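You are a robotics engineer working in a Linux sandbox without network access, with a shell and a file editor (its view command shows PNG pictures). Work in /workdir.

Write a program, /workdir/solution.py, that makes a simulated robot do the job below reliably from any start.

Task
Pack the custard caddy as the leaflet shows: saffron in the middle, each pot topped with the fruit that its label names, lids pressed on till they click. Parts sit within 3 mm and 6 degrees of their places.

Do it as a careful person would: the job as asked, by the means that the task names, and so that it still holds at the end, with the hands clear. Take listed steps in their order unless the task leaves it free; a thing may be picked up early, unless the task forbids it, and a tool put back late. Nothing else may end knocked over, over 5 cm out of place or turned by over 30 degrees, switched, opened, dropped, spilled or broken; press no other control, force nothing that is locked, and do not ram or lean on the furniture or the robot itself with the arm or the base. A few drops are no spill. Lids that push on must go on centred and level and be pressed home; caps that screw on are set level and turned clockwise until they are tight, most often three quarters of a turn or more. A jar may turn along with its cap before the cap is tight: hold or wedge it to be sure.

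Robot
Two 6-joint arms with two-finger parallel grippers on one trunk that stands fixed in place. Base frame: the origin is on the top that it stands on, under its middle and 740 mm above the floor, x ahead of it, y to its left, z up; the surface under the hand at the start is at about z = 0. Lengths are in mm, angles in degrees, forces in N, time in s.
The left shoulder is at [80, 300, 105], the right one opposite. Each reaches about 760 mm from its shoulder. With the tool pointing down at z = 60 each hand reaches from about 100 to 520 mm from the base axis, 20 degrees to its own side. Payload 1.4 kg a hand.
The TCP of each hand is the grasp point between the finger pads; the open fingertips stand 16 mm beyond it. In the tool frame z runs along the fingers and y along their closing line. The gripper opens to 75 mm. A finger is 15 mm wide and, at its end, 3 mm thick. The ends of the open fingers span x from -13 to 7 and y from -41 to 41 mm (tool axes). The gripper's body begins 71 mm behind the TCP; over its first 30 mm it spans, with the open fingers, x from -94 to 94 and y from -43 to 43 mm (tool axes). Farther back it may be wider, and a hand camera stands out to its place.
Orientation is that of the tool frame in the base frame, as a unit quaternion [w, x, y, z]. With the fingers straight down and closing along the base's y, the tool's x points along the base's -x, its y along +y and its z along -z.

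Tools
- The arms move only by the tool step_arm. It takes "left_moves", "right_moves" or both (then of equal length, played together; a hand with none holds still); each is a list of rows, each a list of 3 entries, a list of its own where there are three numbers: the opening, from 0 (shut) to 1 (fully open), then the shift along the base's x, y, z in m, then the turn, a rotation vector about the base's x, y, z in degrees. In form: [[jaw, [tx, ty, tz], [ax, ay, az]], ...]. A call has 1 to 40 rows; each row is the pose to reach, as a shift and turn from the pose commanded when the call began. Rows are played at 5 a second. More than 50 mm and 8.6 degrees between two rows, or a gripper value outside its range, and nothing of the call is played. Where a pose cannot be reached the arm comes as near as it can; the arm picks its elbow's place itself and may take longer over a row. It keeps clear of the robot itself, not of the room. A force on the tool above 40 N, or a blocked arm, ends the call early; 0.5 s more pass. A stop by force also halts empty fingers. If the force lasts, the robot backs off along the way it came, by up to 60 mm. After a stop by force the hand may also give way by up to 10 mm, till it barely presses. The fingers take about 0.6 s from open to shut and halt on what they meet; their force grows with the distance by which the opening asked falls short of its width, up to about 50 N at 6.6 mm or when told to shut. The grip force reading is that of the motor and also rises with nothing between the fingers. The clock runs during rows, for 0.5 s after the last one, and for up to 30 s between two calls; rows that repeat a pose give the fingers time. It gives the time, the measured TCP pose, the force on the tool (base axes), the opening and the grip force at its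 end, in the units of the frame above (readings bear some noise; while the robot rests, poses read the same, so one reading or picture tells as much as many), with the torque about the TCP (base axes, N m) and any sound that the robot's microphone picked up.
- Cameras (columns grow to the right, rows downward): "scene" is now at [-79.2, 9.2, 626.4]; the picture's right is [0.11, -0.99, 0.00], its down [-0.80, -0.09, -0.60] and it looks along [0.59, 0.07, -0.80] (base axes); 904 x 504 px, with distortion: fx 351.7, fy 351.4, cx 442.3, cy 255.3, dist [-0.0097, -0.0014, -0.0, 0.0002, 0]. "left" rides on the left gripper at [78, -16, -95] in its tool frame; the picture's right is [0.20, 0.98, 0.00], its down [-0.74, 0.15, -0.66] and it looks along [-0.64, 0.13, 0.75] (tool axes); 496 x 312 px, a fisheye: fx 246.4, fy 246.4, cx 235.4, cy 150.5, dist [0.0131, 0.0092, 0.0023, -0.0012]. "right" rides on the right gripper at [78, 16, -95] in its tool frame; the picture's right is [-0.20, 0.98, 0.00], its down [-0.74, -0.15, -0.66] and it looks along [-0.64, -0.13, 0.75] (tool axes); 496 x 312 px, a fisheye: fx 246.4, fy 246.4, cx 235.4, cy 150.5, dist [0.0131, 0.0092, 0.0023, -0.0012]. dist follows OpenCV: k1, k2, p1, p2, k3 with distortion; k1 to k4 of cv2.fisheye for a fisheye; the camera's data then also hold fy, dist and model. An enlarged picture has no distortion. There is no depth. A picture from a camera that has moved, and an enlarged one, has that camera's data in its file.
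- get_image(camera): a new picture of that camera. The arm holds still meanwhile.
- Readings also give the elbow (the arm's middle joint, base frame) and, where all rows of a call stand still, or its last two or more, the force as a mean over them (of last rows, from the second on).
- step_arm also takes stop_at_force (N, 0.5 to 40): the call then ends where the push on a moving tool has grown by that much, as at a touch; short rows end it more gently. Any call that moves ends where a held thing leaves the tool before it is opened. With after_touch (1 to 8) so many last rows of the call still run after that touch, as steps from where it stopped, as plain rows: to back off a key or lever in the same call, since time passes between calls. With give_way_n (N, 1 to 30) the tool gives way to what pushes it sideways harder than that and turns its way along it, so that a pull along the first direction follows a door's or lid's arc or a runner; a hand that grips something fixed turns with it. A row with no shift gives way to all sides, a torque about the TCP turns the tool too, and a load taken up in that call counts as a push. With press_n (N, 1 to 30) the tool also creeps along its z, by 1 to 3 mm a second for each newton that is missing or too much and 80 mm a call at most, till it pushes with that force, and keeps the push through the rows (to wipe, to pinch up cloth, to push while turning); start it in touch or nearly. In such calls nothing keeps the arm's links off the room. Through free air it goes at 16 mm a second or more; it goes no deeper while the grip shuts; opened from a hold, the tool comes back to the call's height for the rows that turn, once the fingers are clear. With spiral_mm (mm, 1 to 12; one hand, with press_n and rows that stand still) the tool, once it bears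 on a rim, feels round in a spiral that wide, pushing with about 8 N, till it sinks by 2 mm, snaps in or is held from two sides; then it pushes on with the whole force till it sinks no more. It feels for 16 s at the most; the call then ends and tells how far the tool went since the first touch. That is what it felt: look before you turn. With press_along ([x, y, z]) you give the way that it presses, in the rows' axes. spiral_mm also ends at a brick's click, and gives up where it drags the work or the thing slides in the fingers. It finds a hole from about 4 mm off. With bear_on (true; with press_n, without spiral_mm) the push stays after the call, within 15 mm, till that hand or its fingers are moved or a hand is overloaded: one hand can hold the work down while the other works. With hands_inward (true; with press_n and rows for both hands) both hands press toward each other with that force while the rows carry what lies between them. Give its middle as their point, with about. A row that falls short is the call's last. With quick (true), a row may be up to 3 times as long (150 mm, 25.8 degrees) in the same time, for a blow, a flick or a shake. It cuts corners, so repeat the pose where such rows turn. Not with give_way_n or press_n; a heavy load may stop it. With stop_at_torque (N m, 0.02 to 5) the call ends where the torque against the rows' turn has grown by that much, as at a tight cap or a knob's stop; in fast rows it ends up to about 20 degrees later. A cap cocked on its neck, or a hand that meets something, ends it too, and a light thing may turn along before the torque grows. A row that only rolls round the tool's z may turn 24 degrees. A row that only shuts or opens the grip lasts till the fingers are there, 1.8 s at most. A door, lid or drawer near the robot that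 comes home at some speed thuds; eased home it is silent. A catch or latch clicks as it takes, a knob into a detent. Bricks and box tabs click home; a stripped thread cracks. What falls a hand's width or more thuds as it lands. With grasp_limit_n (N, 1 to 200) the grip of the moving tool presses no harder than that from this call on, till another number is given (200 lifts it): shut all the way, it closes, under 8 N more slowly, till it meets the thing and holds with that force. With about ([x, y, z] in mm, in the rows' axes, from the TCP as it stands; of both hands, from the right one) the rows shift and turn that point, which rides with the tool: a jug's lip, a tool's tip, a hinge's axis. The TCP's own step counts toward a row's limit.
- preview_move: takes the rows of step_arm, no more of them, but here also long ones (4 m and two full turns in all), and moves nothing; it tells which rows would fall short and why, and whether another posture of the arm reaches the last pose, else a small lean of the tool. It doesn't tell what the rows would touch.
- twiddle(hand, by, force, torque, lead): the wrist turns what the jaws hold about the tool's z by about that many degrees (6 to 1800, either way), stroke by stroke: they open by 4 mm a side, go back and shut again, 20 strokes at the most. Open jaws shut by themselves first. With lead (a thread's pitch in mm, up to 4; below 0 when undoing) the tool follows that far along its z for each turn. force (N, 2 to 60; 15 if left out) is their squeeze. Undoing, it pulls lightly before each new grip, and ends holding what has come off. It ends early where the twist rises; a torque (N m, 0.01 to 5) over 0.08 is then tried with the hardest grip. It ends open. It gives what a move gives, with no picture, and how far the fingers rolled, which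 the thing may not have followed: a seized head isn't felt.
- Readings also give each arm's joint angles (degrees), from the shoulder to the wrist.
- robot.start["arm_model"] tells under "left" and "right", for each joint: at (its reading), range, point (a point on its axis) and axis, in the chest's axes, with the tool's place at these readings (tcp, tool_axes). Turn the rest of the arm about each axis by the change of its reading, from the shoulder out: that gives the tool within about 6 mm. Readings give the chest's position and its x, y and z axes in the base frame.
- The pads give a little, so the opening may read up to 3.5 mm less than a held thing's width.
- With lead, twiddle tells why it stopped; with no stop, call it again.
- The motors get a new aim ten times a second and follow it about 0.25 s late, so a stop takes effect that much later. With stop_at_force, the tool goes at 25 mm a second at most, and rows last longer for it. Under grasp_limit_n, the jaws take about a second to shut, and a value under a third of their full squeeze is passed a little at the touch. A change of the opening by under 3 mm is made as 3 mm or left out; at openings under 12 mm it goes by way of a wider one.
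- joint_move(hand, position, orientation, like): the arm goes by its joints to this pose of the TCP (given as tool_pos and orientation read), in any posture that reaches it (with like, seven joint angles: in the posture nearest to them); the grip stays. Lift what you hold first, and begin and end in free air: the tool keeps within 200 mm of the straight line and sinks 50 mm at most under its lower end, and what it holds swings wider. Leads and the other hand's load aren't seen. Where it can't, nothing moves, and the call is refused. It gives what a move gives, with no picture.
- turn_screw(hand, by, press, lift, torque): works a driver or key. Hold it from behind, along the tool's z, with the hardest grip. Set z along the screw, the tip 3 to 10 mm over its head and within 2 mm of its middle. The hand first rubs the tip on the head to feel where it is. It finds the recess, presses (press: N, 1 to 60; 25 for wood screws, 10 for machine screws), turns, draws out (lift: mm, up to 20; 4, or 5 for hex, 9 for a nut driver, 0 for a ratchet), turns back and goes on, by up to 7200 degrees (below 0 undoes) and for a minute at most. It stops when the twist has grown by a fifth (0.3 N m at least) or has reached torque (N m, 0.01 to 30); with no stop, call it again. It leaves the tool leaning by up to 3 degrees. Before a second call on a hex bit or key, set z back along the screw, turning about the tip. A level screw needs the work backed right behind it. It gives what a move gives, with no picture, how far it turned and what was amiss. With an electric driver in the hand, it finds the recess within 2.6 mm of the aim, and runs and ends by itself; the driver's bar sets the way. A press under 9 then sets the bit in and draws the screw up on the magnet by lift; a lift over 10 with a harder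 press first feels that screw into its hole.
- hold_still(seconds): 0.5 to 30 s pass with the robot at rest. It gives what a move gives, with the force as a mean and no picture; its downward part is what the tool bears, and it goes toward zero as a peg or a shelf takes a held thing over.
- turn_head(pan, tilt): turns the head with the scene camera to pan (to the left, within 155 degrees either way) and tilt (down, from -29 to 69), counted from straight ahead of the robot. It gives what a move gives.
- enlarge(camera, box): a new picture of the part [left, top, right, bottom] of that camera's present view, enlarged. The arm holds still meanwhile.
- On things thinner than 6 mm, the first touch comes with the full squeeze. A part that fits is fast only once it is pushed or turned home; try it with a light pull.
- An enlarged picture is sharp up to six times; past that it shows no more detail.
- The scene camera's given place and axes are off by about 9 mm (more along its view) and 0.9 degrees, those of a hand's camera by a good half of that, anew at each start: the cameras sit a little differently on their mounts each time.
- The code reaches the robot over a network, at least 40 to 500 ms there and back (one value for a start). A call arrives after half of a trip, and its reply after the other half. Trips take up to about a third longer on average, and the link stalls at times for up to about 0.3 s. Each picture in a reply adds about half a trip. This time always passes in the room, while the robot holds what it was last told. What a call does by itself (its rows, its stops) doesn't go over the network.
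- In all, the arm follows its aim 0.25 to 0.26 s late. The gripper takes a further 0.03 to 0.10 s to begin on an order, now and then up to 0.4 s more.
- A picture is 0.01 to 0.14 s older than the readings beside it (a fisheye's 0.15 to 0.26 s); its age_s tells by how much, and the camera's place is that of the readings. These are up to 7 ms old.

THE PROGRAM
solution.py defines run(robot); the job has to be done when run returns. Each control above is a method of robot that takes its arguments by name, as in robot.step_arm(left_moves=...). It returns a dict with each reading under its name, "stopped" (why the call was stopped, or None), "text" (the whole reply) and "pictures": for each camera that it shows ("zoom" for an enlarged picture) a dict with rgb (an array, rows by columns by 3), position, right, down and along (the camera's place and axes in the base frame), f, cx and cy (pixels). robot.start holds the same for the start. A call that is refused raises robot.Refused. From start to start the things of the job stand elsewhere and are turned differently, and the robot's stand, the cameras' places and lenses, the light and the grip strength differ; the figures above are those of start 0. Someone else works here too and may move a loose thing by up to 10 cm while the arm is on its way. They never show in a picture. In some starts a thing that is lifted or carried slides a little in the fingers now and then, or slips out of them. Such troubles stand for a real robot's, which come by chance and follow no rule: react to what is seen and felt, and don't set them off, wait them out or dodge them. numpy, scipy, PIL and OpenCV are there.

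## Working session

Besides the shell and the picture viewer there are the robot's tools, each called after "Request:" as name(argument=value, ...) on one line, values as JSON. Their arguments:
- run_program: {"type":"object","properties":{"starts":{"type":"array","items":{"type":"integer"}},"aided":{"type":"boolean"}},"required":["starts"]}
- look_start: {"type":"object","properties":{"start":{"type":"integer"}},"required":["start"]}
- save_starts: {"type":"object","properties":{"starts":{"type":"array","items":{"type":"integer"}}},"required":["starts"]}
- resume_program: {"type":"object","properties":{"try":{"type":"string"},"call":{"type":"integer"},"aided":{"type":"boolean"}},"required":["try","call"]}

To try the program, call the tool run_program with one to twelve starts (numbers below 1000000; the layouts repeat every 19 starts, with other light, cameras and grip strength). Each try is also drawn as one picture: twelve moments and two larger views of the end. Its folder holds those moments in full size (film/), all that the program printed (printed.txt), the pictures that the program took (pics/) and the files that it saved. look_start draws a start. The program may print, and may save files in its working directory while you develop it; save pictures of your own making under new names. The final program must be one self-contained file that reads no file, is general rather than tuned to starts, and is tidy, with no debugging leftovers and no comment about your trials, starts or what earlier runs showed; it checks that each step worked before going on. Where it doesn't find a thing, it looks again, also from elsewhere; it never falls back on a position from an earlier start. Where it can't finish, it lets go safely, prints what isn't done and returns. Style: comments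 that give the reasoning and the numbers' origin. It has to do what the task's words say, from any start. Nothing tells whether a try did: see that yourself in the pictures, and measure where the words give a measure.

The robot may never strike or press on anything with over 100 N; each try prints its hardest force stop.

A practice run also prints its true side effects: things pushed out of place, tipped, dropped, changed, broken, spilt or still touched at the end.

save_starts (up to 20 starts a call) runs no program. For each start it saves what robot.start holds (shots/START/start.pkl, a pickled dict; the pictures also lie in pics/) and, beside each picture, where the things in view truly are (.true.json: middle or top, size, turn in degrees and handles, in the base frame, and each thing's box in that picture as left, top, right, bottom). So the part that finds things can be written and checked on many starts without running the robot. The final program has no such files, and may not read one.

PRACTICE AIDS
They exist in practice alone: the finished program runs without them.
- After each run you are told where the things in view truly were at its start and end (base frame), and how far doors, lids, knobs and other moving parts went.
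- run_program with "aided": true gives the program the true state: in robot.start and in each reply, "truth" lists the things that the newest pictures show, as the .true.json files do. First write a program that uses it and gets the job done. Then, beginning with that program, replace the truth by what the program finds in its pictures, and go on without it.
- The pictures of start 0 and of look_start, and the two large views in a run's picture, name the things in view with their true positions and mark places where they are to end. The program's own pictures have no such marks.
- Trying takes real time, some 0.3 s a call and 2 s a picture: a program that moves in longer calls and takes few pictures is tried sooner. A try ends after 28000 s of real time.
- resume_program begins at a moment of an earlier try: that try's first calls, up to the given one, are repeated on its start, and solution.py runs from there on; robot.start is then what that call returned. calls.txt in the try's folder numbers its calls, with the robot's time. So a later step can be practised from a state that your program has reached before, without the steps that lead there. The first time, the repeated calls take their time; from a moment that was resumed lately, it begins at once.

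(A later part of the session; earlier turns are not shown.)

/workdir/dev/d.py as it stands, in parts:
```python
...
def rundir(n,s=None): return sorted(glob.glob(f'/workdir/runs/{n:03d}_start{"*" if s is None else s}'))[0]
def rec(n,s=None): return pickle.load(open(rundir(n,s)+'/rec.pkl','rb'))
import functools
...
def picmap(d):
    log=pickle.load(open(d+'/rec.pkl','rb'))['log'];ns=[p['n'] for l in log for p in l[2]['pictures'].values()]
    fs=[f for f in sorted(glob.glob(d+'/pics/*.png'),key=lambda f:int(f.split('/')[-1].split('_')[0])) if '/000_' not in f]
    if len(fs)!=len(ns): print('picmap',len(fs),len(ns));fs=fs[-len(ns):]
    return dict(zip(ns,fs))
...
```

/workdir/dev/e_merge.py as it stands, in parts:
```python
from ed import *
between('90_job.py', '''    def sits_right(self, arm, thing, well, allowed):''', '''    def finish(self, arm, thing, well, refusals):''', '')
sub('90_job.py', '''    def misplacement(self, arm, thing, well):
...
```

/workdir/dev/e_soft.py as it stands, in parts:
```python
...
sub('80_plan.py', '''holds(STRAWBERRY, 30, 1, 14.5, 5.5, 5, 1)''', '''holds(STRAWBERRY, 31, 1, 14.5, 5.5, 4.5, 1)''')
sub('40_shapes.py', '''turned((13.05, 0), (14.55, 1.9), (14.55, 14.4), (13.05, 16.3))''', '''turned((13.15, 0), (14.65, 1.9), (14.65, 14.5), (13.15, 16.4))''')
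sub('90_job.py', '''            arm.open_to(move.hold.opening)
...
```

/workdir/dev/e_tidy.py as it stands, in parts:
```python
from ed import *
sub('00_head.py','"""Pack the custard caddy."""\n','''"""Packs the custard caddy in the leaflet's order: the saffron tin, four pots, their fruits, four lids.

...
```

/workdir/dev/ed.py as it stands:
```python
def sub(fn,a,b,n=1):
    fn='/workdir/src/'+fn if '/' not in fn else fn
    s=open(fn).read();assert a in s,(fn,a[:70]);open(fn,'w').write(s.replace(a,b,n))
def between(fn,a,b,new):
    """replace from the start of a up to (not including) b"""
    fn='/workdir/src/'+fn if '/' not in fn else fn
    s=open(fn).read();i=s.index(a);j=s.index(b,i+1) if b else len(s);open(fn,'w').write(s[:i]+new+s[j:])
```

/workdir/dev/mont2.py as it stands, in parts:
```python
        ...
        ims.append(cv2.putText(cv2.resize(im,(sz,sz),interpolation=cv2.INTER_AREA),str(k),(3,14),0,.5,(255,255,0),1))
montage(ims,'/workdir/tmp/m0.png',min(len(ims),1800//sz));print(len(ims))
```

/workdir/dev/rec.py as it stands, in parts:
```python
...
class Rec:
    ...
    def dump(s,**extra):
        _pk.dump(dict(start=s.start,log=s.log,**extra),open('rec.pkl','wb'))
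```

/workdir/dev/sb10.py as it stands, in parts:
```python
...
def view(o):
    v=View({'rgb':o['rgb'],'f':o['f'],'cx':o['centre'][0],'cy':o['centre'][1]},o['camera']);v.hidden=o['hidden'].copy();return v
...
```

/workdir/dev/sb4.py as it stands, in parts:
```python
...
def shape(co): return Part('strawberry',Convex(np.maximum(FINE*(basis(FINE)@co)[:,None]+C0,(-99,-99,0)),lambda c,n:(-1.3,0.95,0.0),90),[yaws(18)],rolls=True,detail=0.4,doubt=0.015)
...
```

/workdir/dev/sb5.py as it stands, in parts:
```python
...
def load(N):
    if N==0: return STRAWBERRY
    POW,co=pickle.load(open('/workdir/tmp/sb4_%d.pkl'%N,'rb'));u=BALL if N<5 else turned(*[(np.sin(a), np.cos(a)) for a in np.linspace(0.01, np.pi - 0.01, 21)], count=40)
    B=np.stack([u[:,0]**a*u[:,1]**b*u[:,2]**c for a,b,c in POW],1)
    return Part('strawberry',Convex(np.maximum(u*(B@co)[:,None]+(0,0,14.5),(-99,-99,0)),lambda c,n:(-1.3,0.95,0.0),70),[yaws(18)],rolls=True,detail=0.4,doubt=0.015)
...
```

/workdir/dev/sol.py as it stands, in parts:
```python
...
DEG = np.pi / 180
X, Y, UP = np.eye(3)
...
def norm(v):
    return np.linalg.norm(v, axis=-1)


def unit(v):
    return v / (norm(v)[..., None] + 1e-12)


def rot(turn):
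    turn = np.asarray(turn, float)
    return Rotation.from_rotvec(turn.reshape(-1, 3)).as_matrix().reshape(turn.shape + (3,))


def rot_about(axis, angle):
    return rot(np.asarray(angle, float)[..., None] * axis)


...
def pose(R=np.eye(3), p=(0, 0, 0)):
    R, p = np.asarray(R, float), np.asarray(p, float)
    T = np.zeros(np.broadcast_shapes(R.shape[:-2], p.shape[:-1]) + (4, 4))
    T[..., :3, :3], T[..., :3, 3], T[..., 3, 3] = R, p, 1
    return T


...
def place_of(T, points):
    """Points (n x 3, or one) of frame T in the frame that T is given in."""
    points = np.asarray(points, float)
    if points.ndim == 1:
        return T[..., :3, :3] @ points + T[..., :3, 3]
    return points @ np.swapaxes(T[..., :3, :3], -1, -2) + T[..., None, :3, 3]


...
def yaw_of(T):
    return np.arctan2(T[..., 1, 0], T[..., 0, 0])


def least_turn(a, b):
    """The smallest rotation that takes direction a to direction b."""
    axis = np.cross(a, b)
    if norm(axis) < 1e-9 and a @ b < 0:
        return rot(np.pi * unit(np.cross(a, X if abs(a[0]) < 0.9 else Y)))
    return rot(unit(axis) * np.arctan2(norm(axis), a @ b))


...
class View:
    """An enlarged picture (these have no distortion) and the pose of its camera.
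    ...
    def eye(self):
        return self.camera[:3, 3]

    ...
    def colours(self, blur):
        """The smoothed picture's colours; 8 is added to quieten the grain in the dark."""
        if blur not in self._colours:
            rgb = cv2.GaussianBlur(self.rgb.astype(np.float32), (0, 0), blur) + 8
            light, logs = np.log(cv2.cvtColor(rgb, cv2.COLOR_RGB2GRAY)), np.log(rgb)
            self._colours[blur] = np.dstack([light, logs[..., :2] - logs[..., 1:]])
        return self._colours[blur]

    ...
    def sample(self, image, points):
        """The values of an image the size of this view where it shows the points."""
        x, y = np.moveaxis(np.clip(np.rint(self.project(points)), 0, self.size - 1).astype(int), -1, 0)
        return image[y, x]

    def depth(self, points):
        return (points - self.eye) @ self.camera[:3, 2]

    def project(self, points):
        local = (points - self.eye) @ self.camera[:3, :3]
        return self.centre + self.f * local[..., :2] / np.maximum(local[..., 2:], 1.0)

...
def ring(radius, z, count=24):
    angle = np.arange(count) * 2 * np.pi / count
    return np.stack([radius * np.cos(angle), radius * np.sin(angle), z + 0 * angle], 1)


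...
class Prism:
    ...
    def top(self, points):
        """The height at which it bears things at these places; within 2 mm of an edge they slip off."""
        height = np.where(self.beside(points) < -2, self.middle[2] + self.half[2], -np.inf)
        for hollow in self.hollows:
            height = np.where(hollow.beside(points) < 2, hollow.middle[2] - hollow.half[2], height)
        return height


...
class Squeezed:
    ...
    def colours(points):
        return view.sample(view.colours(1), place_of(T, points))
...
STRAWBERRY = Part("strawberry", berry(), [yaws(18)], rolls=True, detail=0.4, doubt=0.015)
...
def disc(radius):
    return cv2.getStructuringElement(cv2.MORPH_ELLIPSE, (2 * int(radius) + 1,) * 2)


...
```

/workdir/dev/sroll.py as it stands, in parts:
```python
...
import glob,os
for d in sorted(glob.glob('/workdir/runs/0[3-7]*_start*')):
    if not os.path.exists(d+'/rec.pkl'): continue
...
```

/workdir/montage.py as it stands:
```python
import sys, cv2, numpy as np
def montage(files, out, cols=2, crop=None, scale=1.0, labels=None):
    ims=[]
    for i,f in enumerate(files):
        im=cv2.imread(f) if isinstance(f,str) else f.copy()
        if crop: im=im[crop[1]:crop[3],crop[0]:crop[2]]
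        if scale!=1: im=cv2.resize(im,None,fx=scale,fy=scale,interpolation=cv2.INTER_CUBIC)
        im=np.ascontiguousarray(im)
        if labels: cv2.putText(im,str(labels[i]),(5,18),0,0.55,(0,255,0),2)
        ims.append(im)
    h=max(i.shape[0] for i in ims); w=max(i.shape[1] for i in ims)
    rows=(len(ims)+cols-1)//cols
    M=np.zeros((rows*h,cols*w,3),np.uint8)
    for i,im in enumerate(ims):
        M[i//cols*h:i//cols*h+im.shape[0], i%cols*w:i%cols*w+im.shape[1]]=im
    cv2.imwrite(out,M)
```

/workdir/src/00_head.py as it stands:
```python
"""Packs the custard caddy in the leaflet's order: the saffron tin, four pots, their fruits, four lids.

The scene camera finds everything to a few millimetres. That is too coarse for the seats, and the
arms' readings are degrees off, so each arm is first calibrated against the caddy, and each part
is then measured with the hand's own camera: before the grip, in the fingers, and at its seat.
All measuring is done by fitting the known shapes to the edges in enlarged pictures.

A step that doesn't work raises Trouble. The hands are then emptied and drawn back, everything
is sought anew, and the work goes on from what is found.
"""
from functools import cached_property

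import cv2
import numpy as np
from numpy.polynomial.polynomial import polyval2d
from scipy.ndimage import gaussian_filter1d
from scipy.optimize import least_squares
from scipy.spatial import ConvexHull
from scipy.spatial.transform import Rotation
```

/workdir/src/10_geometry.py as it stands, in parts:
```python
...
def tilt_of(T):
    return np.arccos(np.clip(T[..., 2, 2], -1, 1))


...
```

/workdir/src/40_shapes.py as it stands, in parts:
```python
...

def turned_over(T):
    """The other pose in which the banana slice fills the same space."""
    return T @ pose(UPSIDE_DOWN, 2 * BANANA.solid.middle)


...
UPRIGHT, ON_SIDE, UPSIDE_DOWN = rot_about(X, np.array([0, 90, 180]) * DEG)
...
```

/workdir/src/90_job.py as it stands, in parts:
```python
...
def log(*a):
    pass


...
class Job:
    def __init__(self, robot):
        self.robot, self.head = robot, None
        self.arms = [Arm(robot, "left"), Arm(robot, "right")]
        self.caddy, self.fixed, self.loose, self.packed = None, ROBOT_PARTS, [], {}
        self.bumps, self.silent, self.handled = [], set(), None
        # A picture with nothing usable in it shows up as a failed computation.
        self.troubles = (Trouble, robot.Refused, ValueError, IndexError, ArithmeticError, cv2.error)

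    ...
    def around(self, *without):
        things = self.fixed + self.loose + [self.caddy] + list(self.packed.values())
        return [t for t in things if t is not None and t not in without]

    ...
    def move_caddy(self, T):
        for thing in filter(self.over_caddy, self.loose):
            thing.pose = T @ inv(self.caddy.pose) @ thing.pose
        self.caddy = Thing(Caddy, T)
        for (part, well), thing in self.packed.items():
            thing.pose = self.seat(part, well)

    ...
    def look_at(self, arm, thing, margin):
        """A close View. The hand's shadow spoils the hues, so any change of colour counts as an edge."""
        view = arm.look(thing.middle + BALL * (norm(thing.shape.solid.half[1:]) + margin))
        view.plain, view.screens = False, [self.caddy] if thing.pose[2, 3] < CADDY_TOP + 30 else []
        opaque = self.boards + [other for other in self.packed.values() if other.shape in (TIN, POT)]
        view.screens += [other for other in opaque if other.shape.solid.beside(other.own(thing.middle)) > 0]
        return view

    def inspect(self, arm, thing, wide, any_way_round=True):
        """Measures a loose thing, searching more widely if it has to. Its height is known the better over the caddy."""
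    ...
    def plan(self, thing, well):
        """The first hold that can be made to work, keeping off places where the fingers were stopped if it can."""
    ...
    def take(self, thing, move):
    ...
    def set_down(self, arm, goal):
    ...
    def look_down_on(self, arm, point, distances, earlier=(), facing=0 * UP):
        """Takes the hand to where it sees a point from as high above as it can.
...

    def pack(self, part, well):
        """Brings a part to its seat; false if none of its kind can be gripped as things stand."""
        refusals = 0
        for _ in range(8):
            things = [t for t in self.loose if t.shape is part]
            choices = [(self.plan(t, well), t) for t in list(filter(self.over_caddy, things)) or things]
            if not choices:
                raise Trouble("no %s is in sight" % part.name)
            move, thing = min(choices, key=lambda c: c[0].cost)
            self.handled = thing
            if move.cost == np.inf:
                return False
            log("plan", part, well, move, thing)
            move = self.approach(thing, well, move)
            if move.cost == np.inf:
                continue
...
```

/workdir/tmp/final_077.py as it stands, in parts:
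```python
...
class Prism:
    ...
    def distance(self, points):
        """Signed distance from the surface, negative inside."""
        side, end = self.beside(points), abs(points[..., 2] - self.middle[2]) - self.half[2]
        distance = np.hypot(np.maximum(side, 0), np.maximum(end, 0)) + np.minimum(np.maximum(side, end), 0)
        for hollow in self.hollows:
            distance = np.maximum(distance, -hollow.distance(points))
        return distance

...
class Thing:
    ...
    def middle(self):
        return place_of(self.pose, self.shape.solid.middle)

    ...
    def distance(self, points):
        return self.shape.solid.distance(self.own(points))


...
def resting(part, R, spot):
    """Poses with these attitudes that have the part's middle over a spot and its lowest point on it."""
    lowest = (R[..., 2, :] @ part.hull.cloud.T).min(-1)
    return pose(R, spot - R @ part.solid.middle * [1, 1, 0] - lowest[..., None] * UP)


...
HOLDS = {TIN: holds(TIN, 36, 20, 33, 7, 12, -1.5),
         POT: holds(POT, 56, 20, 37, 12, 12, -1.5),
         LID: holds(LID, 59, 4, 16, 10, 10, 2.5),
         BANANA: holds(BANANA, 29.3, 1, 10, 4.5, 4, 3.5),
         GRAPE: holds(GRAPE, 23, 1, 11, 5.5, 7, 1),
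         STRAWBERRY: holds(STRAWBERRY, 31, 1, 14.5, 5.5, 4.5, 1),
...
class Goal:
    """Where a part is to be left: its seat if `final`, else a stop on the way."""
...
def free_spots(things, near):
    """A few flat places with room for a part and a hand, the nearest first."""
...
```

```bash
cd /workdir/dev && python3 - <<'EOF'
from rp import *
r=rec(68,325)
for k in (100,430,600):
    for x in r['log'][k][2].get('truth') or []:
        if 'straw' in x['name']: print(k,x)
print(r.keys(), set(t for t,*_ in r['L']))
e=[e for t,k,nm,e in r['L'] if nm=='strawberry'];print(len(e),e[0].keys())
EOF
sed -n 1,60p trace.py | cut -c1-260; cat sb5.py | cut -c1-220 | head -40; grep -n "def tool_axes" -A8 ../src/*.py; grep -n "^def " ../src/10_geometry.py
```

```text
100 {'name': 'ripe strawberry', 'centre': [194.0, -152.0, 14.0], 'size': [31.0, 31.0, 29.0], 'yaw': -59.0, 'tilt': 0, 'foot_top_z': [0.0, 29.0]}
430 {'name': 'ripe strawberry', 'centre': [215.0, 43.0, 13.0], 'size': [31.0, 31.0, 29.0], 'yaw': 66.0, 'tilt': 123, 'foot_top_z': [-13.0, 40.0]}
600 {'name': 'ripe strawberry', 'centre': [286.0, 34.0, 68.0], 'size': [31.0, 31.0, 29.0], 'yaw': -59.0, 'tilt': 110, 'foot_top_z': [43.0, 94.0]}
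dict_keys(['start', 'log', 'L', 'models']) {'in hand', 'pinpoint', 'inspect', 'fallen', 'caddy', 'placed'}
40 dict_keys(['camera', 'f', 'centre', 'hidden', 'guess', 'pose', 'score'])

import traceback as _tb
np.set_printoptions(suppress=True,linewidth=200,precision=1)
_L=[];_F=open('trace.txt','w');_S={}
_NM={'pot':'custard pot','lid':'dome lid','tin':'saffron tin','banana':'banana slice','grape':'seedless grape','strawberry':'ripe strawberry','apple':'apple piece','lemon':'lemon wedge'}
def _st(A,B):
    s=step_between(A,B);return '%s %s'%(s[:3].round(1),(s[3:]/DEG).round(1))
def _snap(tag,v,shape,T):
    im=np.clip(v.rgb[...,::-1]*min(2.5,130/max(v.rgb.mean(),1)),0,255).astype(np.uint8).copy()
    rows=shape.edges(place_of(inv(T),v.eye));W=place_of(T,rows[:,:3]);P=v.project(W)
    for p,o in zip(P,v.shows(W)):
        if abs(p).max()<5000: cv2.circle(im,(int(p[0]*8),int(p[1]*8)),10,(0,255,0) if o else (255,0,0),-1,cv2.LINE_AA,3)
    cv2.imwrite('dbg_%04d_%s.jpg'%(_S['R'].n,tag),im)
def _pack(v): return dict(n=v.n,camera=v.camera,f=v.f,centre=v.centre,hidden=np.packbits(v.hidden),white=v.white,screens=[(x.shape.name,x.pose) for x in v.screens])
def _truths(shape):
    R=_S['R'];j=_S['job'];tr=R.truth or [];c=[x for x in tr if x['name']=='custard caddy'] or _S.get('c');_S['c']=c
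    if not c: return []
    M=j.caddy.pose@inv(standing(*c[0]['centre'][:2],0,c[0]['yaw']*DEG)@pose(p=(0,2.5,0)))
    L=[(place_of(M,x['centre']),x['tilt']) for x in tr if x['name']==_NM[shape.name]]
    return [(p,t) for p,t in L if min([norm(y.middle-p) for y in j.packed.values() if y.shape is shape]+[99])>9]
def _true(shape,T):
    m=place_of(T,shape.solid.middle);L=_truths(shape)
    if not L: return ' TRUE none'
    p,t=min(L,key=lambda x:norm(x[0]-m));return ' TRUE off %s t%d'%((m-p).round(),t)
def _scene(th):
    j=_S['job'];return dict(supports=[(x.shape.name,x.pose) for x in j.boards+[j.caddy]+list(j.packed.values())],truths=_truths(th.shape))
_vi=View.__init__
def _vi2(self,picture,camera): _vi(self,picture,camera);self.n=picture.get('n')
View.__init__=_vi2
_wb=way_between
def way_between(*a):
    _S['way']=None;p=_wb(*a);m,q0,q1,pts,things=a
    if p is not None:
        tl=m.tool_at(p);mg=np.vstack([clearances(tl,pts,things),own_room(m,tl,pts)+12]);nm=['table']+[t.shape.name for t in things]+['own']
        bad=['%s %.1f (ends %.1f %.1f)'%(n,x.min(),x[0],x[-1]) for n,x in zip(nm,mg) if x.min()<5]
        if bad: print(_S['R'].n,'way',*bad,file=_F,flush=True)
    return p
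def log(tag,*a):
    R=_S['R'];t=''
    if tag=='plan' or tag=='TROUBLE': _save()
    if tag in('caddy','inspect','in hand','placed'):
        v,shape,f,T=a[:4];m=pose(p=shape.solid.middle)
        t='%s sc %.2f sh %.2f d %s tilt %.0f'%(shape.name,f.score,f.shown,_st(T@m,f.pose@m),tilt_of(f.pose)/DEG);_snap(tag.replace(' ','')+'_'+shape.name,v,a[4] if len(a)>4 else shape,f.pose)
        if tag in('in hand','placed'): t+=' '+_S['slid']
        _L.append((tag,R.n,shape.name,dict(camera=v.camera,f=v.f,centre=v.centre,hidden=np.packbits(v.hidden),guess=T,pose=f.pose,score=f.score)))
        if tag=='placed' and R.truth:
            c=[x for x in R.truth if x['name']=='custard caddy'];k=[x for x in R.truth if x['name']==_NM[shape.name]]
            if k:
                x=min(k,key=lambda x:norm(np.array(x['centre'])-(f.pose@m)[:3,3]));t+=' TRUE tilt %s z %s'%(x['tilt'],x['foot_top_z'])
                if c: t+=' local %s'%place_of(inv(standing(*c[0]['centre'][:2],0,c[0]['yaw']*DEG)@pose(p=(0,2.5,0))),x['centre'])+' yaw %.0f'%((x['yaw']-c[0]['yaw']+180)%360-180)+' seen %s yaw %.0f'%(place_of(inv(_S['job'].caddy.pose),(f.pose@m)[:3,3]),yaw_of(
    elif tag=='survey': _S['known']=list(a[0].loose);t=' '.join('%s%s'%(x.shape.name[:3],x.middle.round().astype(int).tolist()) for x in [a[0].caddy]+a[0].loose).replace(', ',',')
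    elif tag=='search':
        v=a[1];t=' '.join('%s%s'%(x.shape.name[:3],x.middle.round().astype(int).tolist()) for x in a[0].loose if x not in _S.get('known',[])).replace(', ',',')
    elif tag=='fallen':
        v,th,f,place=a;t='%s %s t%.0f %.2f %.2f %.2f'%(th.shape.name,th.middle.round(),tilt_of(f.pose)/DEG,f.score,f.shown,likeness(v,th.shape,f.pose))+_true(th.shape,f.pose)
        _L.append((tag,R.n,th.shape.name,dict(views=[_pack(v)],pose=f.pose,place=place,**_scene(th))))
    elif tag=='pinpoint':
        vs,th,val,T=a;t='%s %s t%.0f -> t%.0f value %.2f'%(th.shape.name,th.middle.round(),tilt_of(th.pose)/DEG,tilt_of(T)/DEG,val)+_true(th.shape,T);_snap('pin_'+th.shape.name,vs[1],th.shape,T)
        _L.append((tag,R.n,th.shape.name,dict(views=[_pack(v) for v in vs],guess=th.pose,pose=T,value=val,**_scene(th))))
    elif tag=='calibrated': t='%s fingers %.2f resid %s'%(a[0].side,a[1].score,np.array([norm(step_between(c,a[0].model.tool_at(q)@a[0].model.mount)[:3]) for q,c in a[2]]).round(1))
from d import *
D=pickle.load(open('/workdir/tmp/sb3.pkl','rb'))
def view(x):
    v=mkview(x['dir'],x['k'],x['camera'],x['f'],x['centre']);v.hidden=np.unpackbits(x['hidden'])[:v.hidden.size].reshape(v.hidden.shape).copy();v.plain=False;return v
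def load(N):
    if N==0: return STRAWBERRY
    POW,co=pickle.load(open('/workdir/tmp/sb4_%d.pkl'%N,'rb'));u=BALL if N<5 else turned(*[(np.sin(a), np.cos(a)) for a in np.linspace(0.01, np.pi - 0.01, 21)], count=40)
    B=np.stack([u[:,0]**a*u[:,1]**b*u[:,2]**c for a,b,c in POW],1)
    return Part('strawberry',Convex(np.maximum(u*(B@co)[:,None]+(0,0,14.5),(-99,-99,0)),lambda c,n:(-1.3,0.95,0.0),70),[yaws(18)],rolls=True,detail=0.4,doubt=0.015)
for N in map(int,sys.argv[1:]):
    S=load(N);out={}
    for x in D:
        g=x['guess']
        if abs(yaw_of(inv(g)@x['true']))>25*DEG: continue
        if x['tag']=='placed':
            v=view(x);f=fit(S,g,v,S.leeway(g,(2,2,0.3),(1,1,12)),tries=4,doubt=0.03);lab='near' if norm(v.eye-g[:3,3])<175 and v.eye[2]-g[2,3]<135 else 'far'
        elif x['over']:
            v=view(x);ax=x['camera'][:3,:3];f=fit(S,g,v,S.leeway(g,(0.7,0.7,0.7),(1,2.5,1.5)),tries=2);lab='hand'
        else: continue
        e=(x['true'][:3,3]-f.pose[:3,3]);ray=unit((v.eye-g[:3,3])*[1,1,0])
        out.setdefault(lab,[]).append([*(e@x['caddy'][:3,:3]),e@ray,e@np.cross(UP,ray),f.score,yaw_of(inv(f.pose)@x['true'])/DEG])
    for k,a in out.items(): a=np.array(a);print(N,k,len(a),'mean',a.mean(0).round(2),'sd',a.std(0).round(2),'rms %.2f'%np.sqrt(np.mean(norm(a[:,:2])**2)),flush=True)
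../src/10_geometry.py:91:def tool_axes(heading, lean):
../src/10_geometry.py-92-    """Fingers down and closing level, their tips swung by `lean` toward `heading`."""
../src/10_geometry.py-93-    return rot_about(UP, heading) @ rot_about(Y, -np.asarray(lean)) @ np.diag([-1.0, 1.0, -1.0])
../src/10_geometry.py-94-
../src/10_geometry.py-95-
../src/10_geometry.py-96-def grid(*axes):
../src/10_geometry.py-97-    """All combinations of the given values, one flat array for each axis."""
../src/10_geometry.py-98-    return [a.ravel() for a in np.meshgrid(*axes, indexing="ij")]
../src/10_geometry.py-99-
15:def norm(v):
19:def unit(v):
23:def rot(turn):
28:def rot_about(axis, angle):
32:def turn_of(R):
36:def pose(R=np.eye(3), p=(0, 0, 0)):
43:def inv(T):
48:def place_of(T, points):
56:def shifted(T, shift):
60:def moved(T, step):
65:def step_between(A, B):
71:def standing(x, y, z, yaw=0.0):
75:def tilt_of(T):
79:def yaw_of(T):
83:def least_turn(a, b):
91:def tool_axes(heading, lean):
96:def grid(*axes):
```

```bash
cd /workdir/dev && cat > sg1.py <<'EOF'
# gather unoccluded strawberry views with truth -> tmp/sg1.pkl
from d import *
import os
out=[]
for d in sorted(glob.glob('/workdir/runs/0[3-7]*_start*')):
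    n,s=int(os.path.basename(d)[:3]),int(d.split('start')[1])
    if not os.path.exists(d+'/rec.pkl') or n not in (31,37,61,62,67,68,69,70,71,76): continue
    r=pickle.load(open(d+'/rec.pkl','rb'))
    if 'L' not in r: continue
    try: off=next(p['n']-i-1 for i,l in enumerate(r['log']) for p in l[2]['pictures'].values())
    except StopIteration: continue
    last=None;T={}
    for i,l in enumerate(r['log']):
        for x in l[2].get('truth') or []:
            if 'straw' in x['name']: last=x
        T[i+1+off]=last
    seen=set()
    for t,k,nm,e in r['L']:
        if nm=='strawberry' and t in('inspect','placed') and k not in seen and T.get(k):
            seen.add(k);x=T[k]
            if n in(31,37) and x['tilt']<12: continue
            out.append(dict(e,dir=d,run=n,start=s,k=k,tag=t,truth=x,file=picmap(d)[k]))
pickle.dump(out,open('/workdir/tmp/sg1.pkl','wb'));print(len(out),sum(x['truth']['tilt']>12 for x in out))
import collections
print(collections.Counter((x['run'],x['start'],x['truth']['tilt']) for x in out if x['truth']['tilt']>3))
ims=[]
for x in [x for x in out if x['truth']['tilt']>12][::3][:24]:
    v=View({'rgb':cv2.imread(x['file'])[...,::-1],'f':x['f'],'cx':x['centre'][0],'cy':x['centre'][1]},x['camera'])
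    m=place_of(x['pose'],STRAWBERRY.solid.middle);c=v.project(m);r=22*v.f/v.depth(m)
    im=cv2.getRectSubPix(cv2.imread(x['file']),(int(2*r),int(2*r)),tuple(map(float,c)));im=np.clip(im*min(3,120/im.mean()),0,255).astype(np.uint8)
    ims.append(cv2.putText(cv2.resize(im,(220,220)),'%d %d t%d %.0fpx'%(x['start'],x['k'],x['truth']['tilt'],r/22),(3,14),0,.5,(255,255,0),1))
montage(ims,'/workdir/tmp/m0.png',8)
EOF
timeout 500 python3 sg1.py
```

```text
771 97
Counter({(68, 325, 110): 21, (68, 326, 66): 16, (31, 209, 149): 14, (37, 234, 50): 12, (76, 385, 50): 11, (37, 232, 112): 5, (37, 232, 123): 5, (68, 325, 123): 4, (68, 326, 63): 4, (76, 385, 49): 4, (68, 320, 53): 1})
```

View /workdir/tmp/m0.png

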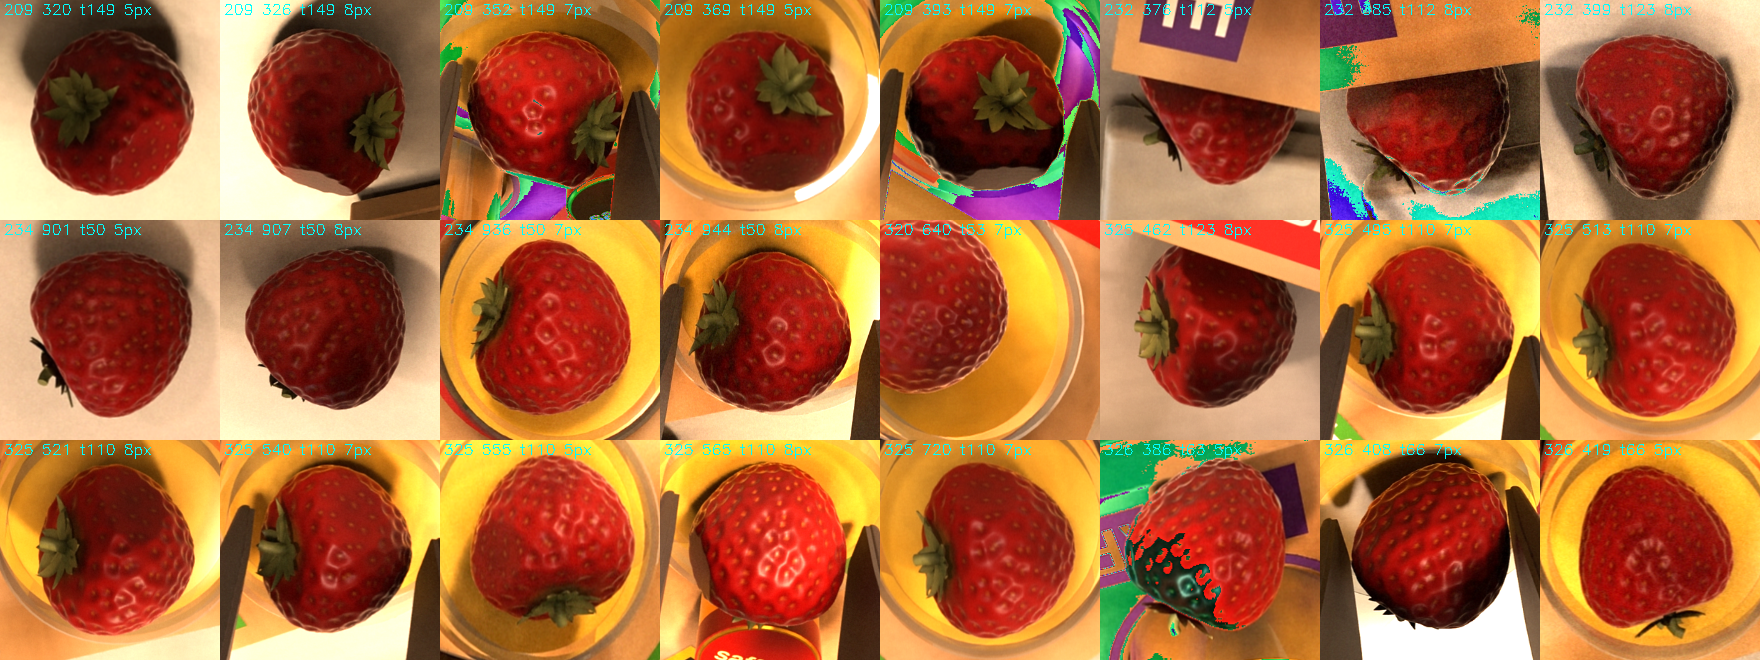

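```bash
cd /workdir/dev && cat > sg2.py <<'EOF'
# outlines (supporting planes) of all gathered views -> tmp/sg2.pkl
from d import *
def berry_outline(view,middle):
    axes=least_turn(UP,unit(view.eye-middle));distance=norm(view.eye-middle)
    x,y=np.mgrid[-100:101,-100:101]/4
    at=middle+np.dstack([x,y,0*x])@axes.T
    red=cv2.remap(view.colours(1.5)[...,1],view.project(at).astype(np.float32),None,cv2.INTER_LINEAR,borderMode=cv2.BORDER_REPLICATE)
    r=np.hypot(x,y);inner,outer=np.median(red[r<12]),np.median(red[(r>21)&(r<25)])
    mask=cv2.morphologyEx((red>outer+SH*(inner-outer)).astype(np.uint8),cv2.MORPH_OPEN,disc(2))
    labels=cv2.connectedComponents(mask)[1]
    own=labels==np.argmax(np.bincount(labels[r<12],mask[r<12]))
    out=ring(1,0,48);reach=(np.stack([x[own],y[own]],1)@out[:,:2].T).max(0)
    normals=unit(out+UP*reach[:,None]/distance)
    return normals@axes.T,distance*normals[:,2],red,own,axes
SH=float(sys.argv[1]) if len(sys.argv)>1 else 0.4
if __name__=='__main__':
    D=pickle.load(open('/workdir/tmp/sg1.pkl','rb'));ims=[]
    for i,x in enumerate(D):
        v=View({'rgb':cv2.imread(x['file'])[...,::-1],'f':x['f'],'cx':x['centre'][0],'cy':x['centre'][1]},x['camera'])
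        m=place_of(x['pose'],STRAWBERRY.solid.middle)
        x['n'],x['h'],red,own,axes=berry_outline(v,m);x['sight']=unit(v.eye-m);x['dist']=norm(v.eye-m);x['m']=m
        hid=np.unpackbits(x.pop('hidden'))[:v.hidden.size].reshape(v.hidden.shape)
        x['hid']=v.sample(hid,m+ring(19,0,48)@axes.T).mean()
        if i%16==0:
            im=cv2.cvtColor(np.clip(red*140,0,255).astype(np.uint8),cv2.COLOR_GRAY2BGR);cv2.drawContours(im,cv2.findContours(own.astype(np.uint8),cv2.RETR_EXTERNAL,cv2.CHAIN_APPROX_NONE)[0],-1,(0,255,0),1);ims.append(cv2.resize(im,(140,140),interpolation=cv2.INTER_AREA))
    pickle.dump(D,open('/workdir/tmp/sg2.pkl','wb'));montage(ims[:48],'/workdir/tmp/m0.png',12)
EOF
time python3 sg2.py; cat > sg3.py <<'EOF'
from d import *
D=pickle.load(open('/workdir/tmp/sg2.pkl','rb'))
U=[x for x in D if x['truth']['tilt']<=1 and x['hid']==0]
B=np.c_[np.ones(48),ring(1,0,48)[:,:2]];P=np.eye(48)-B@np.linalg.pinv(B)
cloud=STRAWBERRY.hull.cloud-14.5*UP
def sup(n): return (n@cloud.T).max(-1)
res=np.array([P@(x['h']-sup(x['n']@rot_about(UP,x['truth']['yaw']*DEG))) for x in U])
rms=res.std(1);print(len(U),np.percentile(rms,[10,25,50,75,90,97]))
for tag in('inspect','placed'):
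    for lo,hi in((0,.6),(.6,.8),(.8,.93),(.93,1.1)):
        k=[x['tag']==tag and lo<=x['sight'][2]<hi for x in U];print(tag,lo,sum(k),np.median(rms[k]) if sum(k) else '')
print('shape signal',np.median([(P@x['h']).std() for x in U]))
EOF
python3 sg3.py
```

```text
561 [0.14  0.167 0.224 0.305 0.446 0.625]
inspect 0 9 0.3192340986405339
inspect 0.6 177 0.31537239829284697
inspect 0.8 116 0.212023369988534
inspect 0.93 94 0.15316938323018503
placed 0 0 
placed 0.6 0 
placed 0.8 18 0.22931638946916053
placed 0.93 147 0.2111480796434291
shape signal 0.7694128006139386
real	0m27.779s
user	0m22.699s
sys	0m5.131s
```

View /workdir/tmp/m0.png

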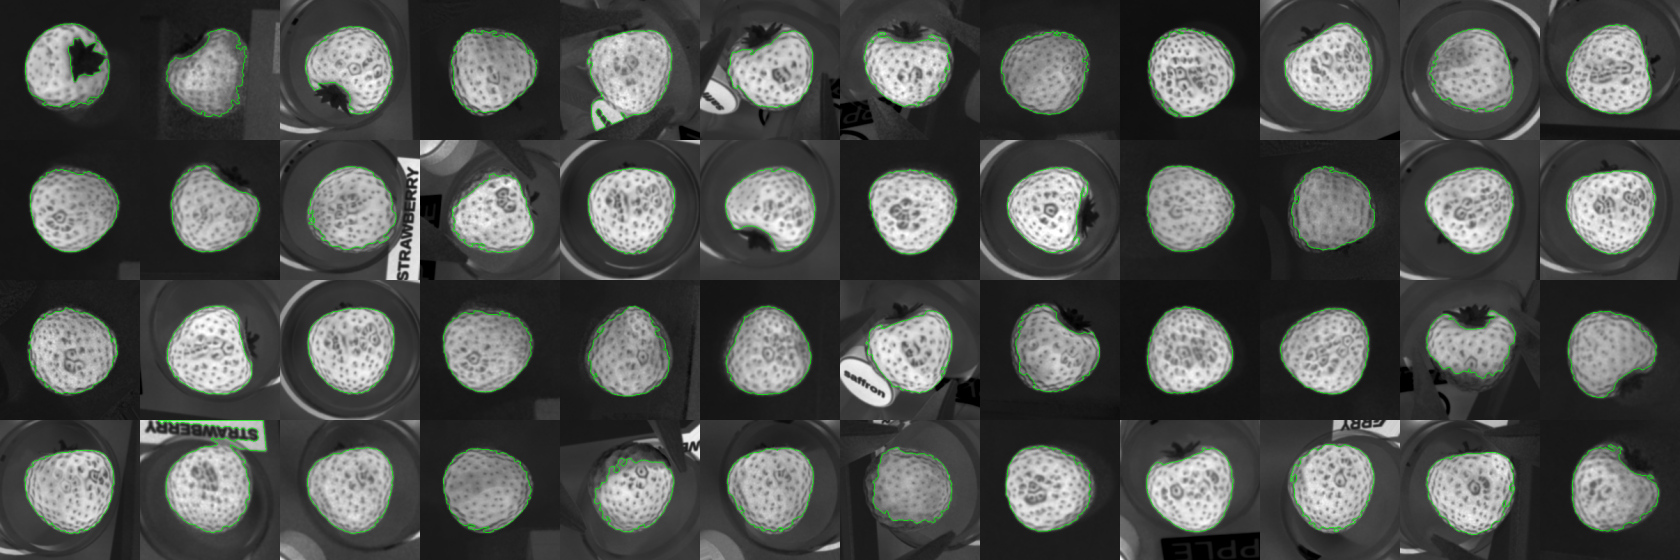

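```bash
cd /workdir/dev && python3 sg2.py 0.25 && python3 sg3.py && cat > sg4.py <<'EOF'
from d import *
import itertools,collections
D=pickle.load(open('/workdir/tmp/sg2.pkl','rb'))
U=[x for x in D if x['truth']['tilt']<=1 and x['hid']==0 and x['truth']['centre'][2]<30]
B=np.c_[np.ones(48),ring(1,0,48)[:,:2]];P=np.eye(48)-B@np.linalg.pinv(B)
cloud=STRAWBERRY.hull.cloud-14.5*UP
def sup0(n): return (n@cloud.T).max(-1)
def basis(n,N): return np.stack([n[...,0]**a*n[...,1]**b*n[...,2]**c for c in(0,1) for a in range(N+1) for b in range(N+1) if a+b+c<=N],-1)
NN=np.array([x['n']@rot_about(UP,x['truth']['yaw']*DEG) for x in U]);H=np.array([x['h'] for x in U])
R0=np.array([P@(h-sup0(n)) for h,n in zip(H,NN)])
print(len(U),'present',np.percentile(R0.std(1),[10,50,90]))
G=np.random.default_rng(0).normal(size=(20000,3));G=unit(G)
models={0:sup0}
for N in(4,6,8):
    A=P@basis(NN,N);w=np.ones(R0.shape);S=basis(G[:2000],N)
    for _ in range(6):
        M=A.reshape(-1,A.shape[-1]);co=np.linalg.solve(M.T@(w.ravel()[:,None]*M)+0.01*S.T@S,M.T@(w*R0).ravel())
        r=R0-A@co;w=1/(1+(r/0.2)**2)
    print(N,len(co),np.percentile(r.std(1),[10,50,90]))
    models[N]=lambda n,co=co,N=N:sup0(n)+basis(n,N)@co
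Rs=Rotation.random(12000,random_state=0).as_matrix()
def table(f):
    x,y=np.mgrid[0:181,0:361]*DEG
    T=f(np.stack([np.sin(x)*np.cos(y-np.pi),np.sin(x)*np.sin(y-np.pi),np.cos(x)],-1).reshape(-1,3)).reshape(181,361)
    return lambda n:T[np.rint(np.arccos(np.clip(n[...,2],-1,1))/DEG).astype(int),np.rint(np.arctan2(n[...,1],n[...,0])/DEG+180).astype(int)]
sets=collections.defaultdict(list)
for x in D:
    t=x['truth']
    if x['hid']==0 and t['centre'][2]<30: sets[x['run'],x['start'],tuple(t['centre']),t['yaw'],t['tilt']].append(x)
sets={k:v for k,v in sets.items() if len(v)>=3};print(len(sets))
def cost(f,R,V):
    r=(np.array([x['h'] for x in V])[:,None]-f(np.array([x['n'] for x in V])[:,None]@R))@P
    return np.log1p((r/0.25)**2).mean((0,2))
for N in(0,6,8):
    f=table(models[N]);out=[]
    for k,V in list(sets.items())[::2]+[kv for kv in sets.items() if kv[0][-1]>12]:
        c=cost(f,Rs,V[:4]);top=Rs[np.argsort(c)[:30]]
        for s in(8,4,2):
            tr=(rot(np.r_[[[0,0,0]],np.random.default_rng(s).normal(size=(60,3))*s*DEG*.7])[None]@top[:,None]);cc=cost(f,tr.reshape(-1,3,3),V[:4]).reshape(30,-1);top=tr[np.arange(30),cc.argmin(1)]
        cc=cc.min(1);b=top[cc.argmin()];far=[c for c,R in zip(cc,top) if R[2]@b[2]<np.cos(25*DEG)]
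        tl=np.arccos(b[2,2])/DEG
        if k[-1]>12: print(N,k,'-> tilt %.0f yaw %.0f cost %.2f rival %.2f'%(tl,yaw_of(pose(b))/DEG,cc.min(),min(far+[9])))
        else: out.append((tl,cc.min(),min(far+[2])))
    o=np.array(out);print(N,'upright tilt pct',np.percentile(o[:,0],[50,75,90,95,100]).round(),'n>20:',(o[:,0]>20).sum(),'of',len(o),'cost',np.median(o[:,1:],0),flush=True)
EOF
time python3 sg4.py
```

```text
561 [0.128 0.141 0.171 0.224 0.316 0.548]
inspect 0 9 0.20022647231578772
inspect 0.6 177 0.21242304642034915
inspect 0.8 116 0.17542012266737553
inspect 0.93 94 0.14008745700810948
placed 0 0 
placed 0.6 0 
placed 0.8 18 0.20359855550813377
placed 0.93 147 0.1580600366402502
shape signal 0.730712664456543
304 present [0.126 0.177 0.375]
4 25 [0.122 0.165 0.347]
6 49 [0.106 0.141 0.325]
8 81 [0.096 0.128 0.319]
88
0 (31, 209, (211.0, -58.0, 13.0), 19.0, 149) -> tilt 146 yaw 17 cost 0.55 rival 0.59
0 (37, 232, (187.0, -59.0, 13.0), -121.0, 123) -> tilt 129 yaw -127 cost 0.47 rival 0.55
0 (31, 209, (211.0, -58.0, 13.0), 19.0, 149) -> tilt 146 yaw 17 cost 0.55 rival 0.59
0 (37, 232, (275.0, -166.0, 13.0), -168.0, 112) -> tilt 163 yaw -92 cost 3.37 rival 3.41
0 (37, 232, (187.0, -59.0, 13.0), -121.0, 123) -> tilt 129 yaw -127 cost 0.47 rival 0.55
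0 (37, 234, (203.0, -10.0, 14.0), -75.0, 50) -> tilt 50 yaw -77 cost 0.24 rival 0.30
0 (68, 325, (215.0, 43.0, 13.0), 66.0, 123) -> tilt 59 yaw 15 cost 1.32 rival 1.33
0 upright tilt pct [  7.  11.  76. 101. 141.] n>20: 8 of 42 cost [0.32  0.414]
6 (31, 209, (211.0, -58.0, 13.0), 19.0, 149) -> tilt 148 yaw 13 cost 0.47 rival 0.70
6 (37, 232, (187.0, -59.0, 13.0), -121.0, 123) -> tilt 133 yaw -130 cost 0.41 rival 0.48
6 (31, 209, (211.0, -58.0, 13.0), 19.0, 149) -> tilt 148 yaw 13 cost 0.47 rival 0.70
6 (37, 232, (275.0, -166.0, 13.0), -168.0, 112) -> tilt 143 yaw 149 cost 3.36 rival 3.38
6 (37, 232, (187.0, -59.0, 13.0), -121.0, 123) -> tilt 133 yaw -130 cost 0.41 rival 0.48
6 (37, 234, (203.0, -10.0, 14.0), -75.0, 50) -> tilt 50 yaw -77 cost 0.19 rival 0.31
6 (68, 325, (215.0, 43.0, 13.0), 66.0, 123) -> tilt 116 yaw -107 cost 1.29 rival 1.36
6 upright tilt pct [  3.   6.  10.  12. 148.] n>20: 2 of 42 cost [0.269 0.458]
8 (31, 209, (211.0, -58.0, 13.0), 19.0, 149) -> tilt 157 yaw 18 cost 0.61 rival 0.67
8 (37, 232, (187.0, -59.0, 13.0), -121.0, 123) -> tilt 133 yaw -130 cost 0.40 rival 0.44
8 (31, 209, (211.0, -58.0, 13.0), 19.0, 149) -> tilt 157 yaw 18 cost 0.61 rival 0.67
8 (37, 232, (275.0, -166.0, 13.0), -168.0, 112) -> tilt 145 yaw 149 cost 3.35 rival 3.38
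8 (37, 232, (187.0, -59.0, 13.0), -121.0, 123) -> tilt 133 yaw -130 cost 0.40 rival 0.44
8 (37, 234, (203.0, -10.0, 14.0), -75.0, 50) -> tilt 49 yaw -77 cost 0.19 rival 0.35
8 (68, 325, (215.0, 43.0, 13.0), 66.0, 123) -> tilt 62 yaw 20 cost 1.19 rival 1.37
8 upright tilt pct [ 3.  6.  9. 11. 16.] n>20: 0 of 42 cost [0.26  0.451]
real	0m27.288s
user	0m23.088s
sys	0m3.418s
```

```bash
cd /workdir && cd dev && python3 - <<'EOF'
from ed import sub
sub('40_shapes.py','''def turned_over(T):''','''def berry_outline(view, middle):
    """48 planes through the eye that touch the strawberry: their normals, and their distances from `middle`."""
    axes, outward = least_turn(UP, unit(view.eye - middle)), ring(1, 0, 48)
    x, y = np.mgrid[-100:101, -100:101] / 4
    patch, radius = np.dstack([x, y, 0 * x]), np.hypot(x, y)
    red = view.sample(view.colours(1.5), middle + patch @ axes.T)[..., 1]
    # Its shaded side is hardly red, so the line is drawn only a quarter of the way from the table's hue.
    mask = (red > 0.25 * np.median(red[radius < 10]) + 0.75 * np.median(red[radius > 24])).astype(np.uint8)
    labels = cv2.connectedComponents(cv2.morphologyEx(mask, cv2.MORPH_OPEN, disc(2)))[1]
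    reach = (patch[labels == np.median(labels[(radius < 12) & (labels > 0)])] @ outward.T).max(0)
    return unit(outward + UP * reach[:, None] / norm(view.eye - middle)) @ axes.T, reach


def berry_attitude(outlines):
    """The attitude in which the strawberry best fits these outlines, whatever their places and sizes.

    An outline is 0.7 mm out of round and is measured to 0.2 mm, so it takes several to tell.
    """
    normals, reaches = map(np.array, zip(*outlines))
    free, cloud = ring(1, 1, 48), STRAWBERRY.hull.cloud - STRAWBERRY.solid.middle
    beyond_free, rng = np.eye(48) - free @ np.linalg.pinv(free), np.random.default_rng(0)

    def misfit(R):
        errors = (reaches - (normals @ R @ cloud.T).max(-1)) @ beyond_free
        return np.log1p((errors / 0.25) ** 2).mean()

    best = sorted(Rotation.random(10000, 0).as_matrix(), key=misfit)[:25]
    for spread in (6, 3, 1.5):
        best = [min([R, *rot(rng.normal(0, spread * DEG, (50, 3))) @ R], key=misfit) for R in best]
    return min(best, key=misfit)


def turned_over(T):''')
sub('90_job.py','''        self.bumps, self.silent, self.handled = [], set(), None
''','''        self.bumps, self.silent, self.handled = [], set(), None
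        self.berry_in_doubt = False
''')
sub('90_job.py','''        thing.pose = T
        # True parts''','''        thing.pose = T
        self.berry_in_doubt |= part is STRAWBERRY
        # True parts''')
sub('90_job.py','''    def pack(self, part, well):''','''    def measure_berry(self, thing):
        """Finds from six sides which way up the strawberry lies; true if it is on its flat side."""
        arm, views = self.arms[int(thing.middle[1] < 0)], []
        for _ in range(6):
            self.look_down_on(arm, thing.middle, [170, 200], views)
            if not views:
                self.inspect(arm, thing, True, False)
            views.append(self.look_at(arm, thing, 22))
        R = berry_attitude([berry_outline(view, thing.middle) for view in views])
        log("attitude", views, thing, R)
        # On any other side it lies 35 degrees or more from level.
        level = tilt_of(R) < 20 * DEG
        R = least_turn(R[:, 2], UP) @ R if level else R
        thing.pose = pose(R, thing.middle - R @ STRAWBERRY.solid.middle)
        return level

    def stand_berry_up(self, thing):
        """A strawberry that has fallen or been hit may have rolled, which shows only where it lies in the open."""
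        for _ in range(6):
            things = self.around(thing)
            in_the_open = all(other.distance(thing.middle) > 35 for other in things if other.shape is not Board)
            if in_the_open and self.measure_berry(thing):
                self.berry_in_doubt = False
                return
            for hold, spot in product(HOLDS[STRAWBERRY], free_spots(things, thing.middle)[:2]):
                move = plan(self.arms, thing, hold, Goal(resting(STRAWBERRY, UPRIGHT, spot), True), things + self.bumps)
                if move.cost < np.inf:
                    break
            else:
                return
            log("plan", STRAWBERRY, "upright", move, thing)
            self.take(thing, move)
            self.set_down(move.arm, move.goal)

    def pack(self, part, well):''')
sub('90_job.py','''        refusals = 0
        for _ in range(8):
''','''        refusals = 0
        if part is STRAWBERRY and self.berry_in_doubt:
            for self.handled in [t for t in self.loose if t.shape is part]:
                self.stand_berry_up(self.handled)
        for _ in range(8):
''')
sub('00_head.py','''from functools import cached_property
''','''from functools import cached_property
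from itertools import product
''')
EOF
sed -n 75,90p ../src/10_geometry.py; sed -n 60,90p trace.py | cut -c1-240; cat ../build.sh
```

```text
def tilt_of(T):
    return np.arccos(np.clip(T[..., 2, 2], -1, 1))


def yaw_of(T):
    return np.arctan2(T[..., 1, 0], T[..., 0, 0])


def least_turn(a, b):
    """The smallest rotation that takes direction a to direction b."""
    axis = np.cross(a, b)
    if norm(axis) < 1e-9 and a @ b < 0:
        return rot(np.pi * unit(np.cross(a, X if abs(a[0]) < 0.9 else Y)))
    return rot(unit(axis) * np.arctan2(norm(axis), a @ b))


    elif tag=='calibrated': t='%s fingers %.2f resid %s'%(a[0].side,a[1].score,np.array([norm(step_between(c,a[0].model.tool_at(q)@a[0].model.mount)[:3]) for q,c in a[2]]).round(1))
    elif tag=='opened':
        if a[0]>-1.2: return
        t='%.1f'%a[0]
    elif tag=='slid':
        _S['slid']='(%.2f %.2f)'%a;return
    elif tag=='way':
        _S['way']=a;return
    elif tag=='plan': t='%s %s cost %.1f %s final %s lean %.0f at %s'%(a[0].name,a[1],a[2].cost,a[2].arm.side,(a[2].goal.final,a[2].goal.any_spin,HOLDS[a[0]].index(a[2].hold)),180-tilt_of(a[2].grip)/DEG,a[3].middle.round())
    elif tag in('before grip','above','down'):
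        r=a[0].reply;t='%s F %s w %.1f %s %s'%(_st(a[1],a[0].tool),r[a[0].side+'_force'],a[0].opening,a[2] if tag!='before grip' else '',r['stopped'] or '')
        t+=' '+' '.join(l for l in r['text'].splitlines() if 'sound' in l.lower() or 'click' in l.lower() or 'hear' in l.lower() or 'reach' in l.lower())
    elif tag=='slip': t='%s at %s: %s'%(a[1].thing.shape.name,a[1].thing.middle.round(),a[0].reply['stopped'])
    elif tag=='gripped': t='w %.1f f %.1f'%(a[0].opening,a[0].reply[a[0].side+'_finger_force'])
    else: t=' '.join(str(x) for x in a)
    print(R.n,tag,t,file=_F,flush=True)
_SH={x.name:x for x in (POT,LID,TIN,BANANA,GRAPE,STRAWBERRY,APPLE,LEMON,Board,Leaflet,Post,Plate,Caddy)}
def _save():
    j=_S['job'];f=lambda L:[(t.shape.name,t.pose) for t in L]
    if j.caddy is not None: _pk.dump(dict(start=_S['R'].start,caddy=j.caddy.pose,fixed=f(j.fixed),loose=f(j.loose),packed=[(p.name,w,t.pose) for (p,w),t in j.packed.items()],head=j.head.camera,arms=[(a.model.errors,a.lead,a.jaw,a.calibrated
def _load(R,fn,n):
    d=_pk.load(open(fn,'rb'));now=R.start;R.start=d['start'];j=Job(R);f=lambda L:[Thing(_SH[n],T) for n,T in L];R.n=n
    j.caddy=Thing(Caddy,d['caddy']);j.fixed=f(d['fixed']);j.loose=f(d['loose']);j.packed={(_SH[p],w):Thing(_SH[p],T) for p,w,T in d['packed']}
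    j.head=Head.__new__(Head);j.head.lens=Lens(R,'scene');j.head.camera=d['head'];j.head.calibrated=True
    r=R.hold_still(seconds=0.5)
    for a,(e,lead,jaw,c) in zip(j.arms,d['arms']):
        a.model=ArmModel(a.side,a.model.given_mount,e);a.lead,a.jaw,a.calibrated=lead,jaw,c;a.note(r)
    return j
_RESUME=None
def _experiment(job):
    try: job.pack_all();job.clear_hands()
#!/bin/bash
# ./build.sh [extra files]: solution.py = src/*.py + extras ; also dev/sol.py (no extras) for offline use
cd /workdir; cat src/*.py > dev/sol.py; cat dev/sol.py dev/rec.py "$@" > solution.py; python3 -m py_compile solution.py
```

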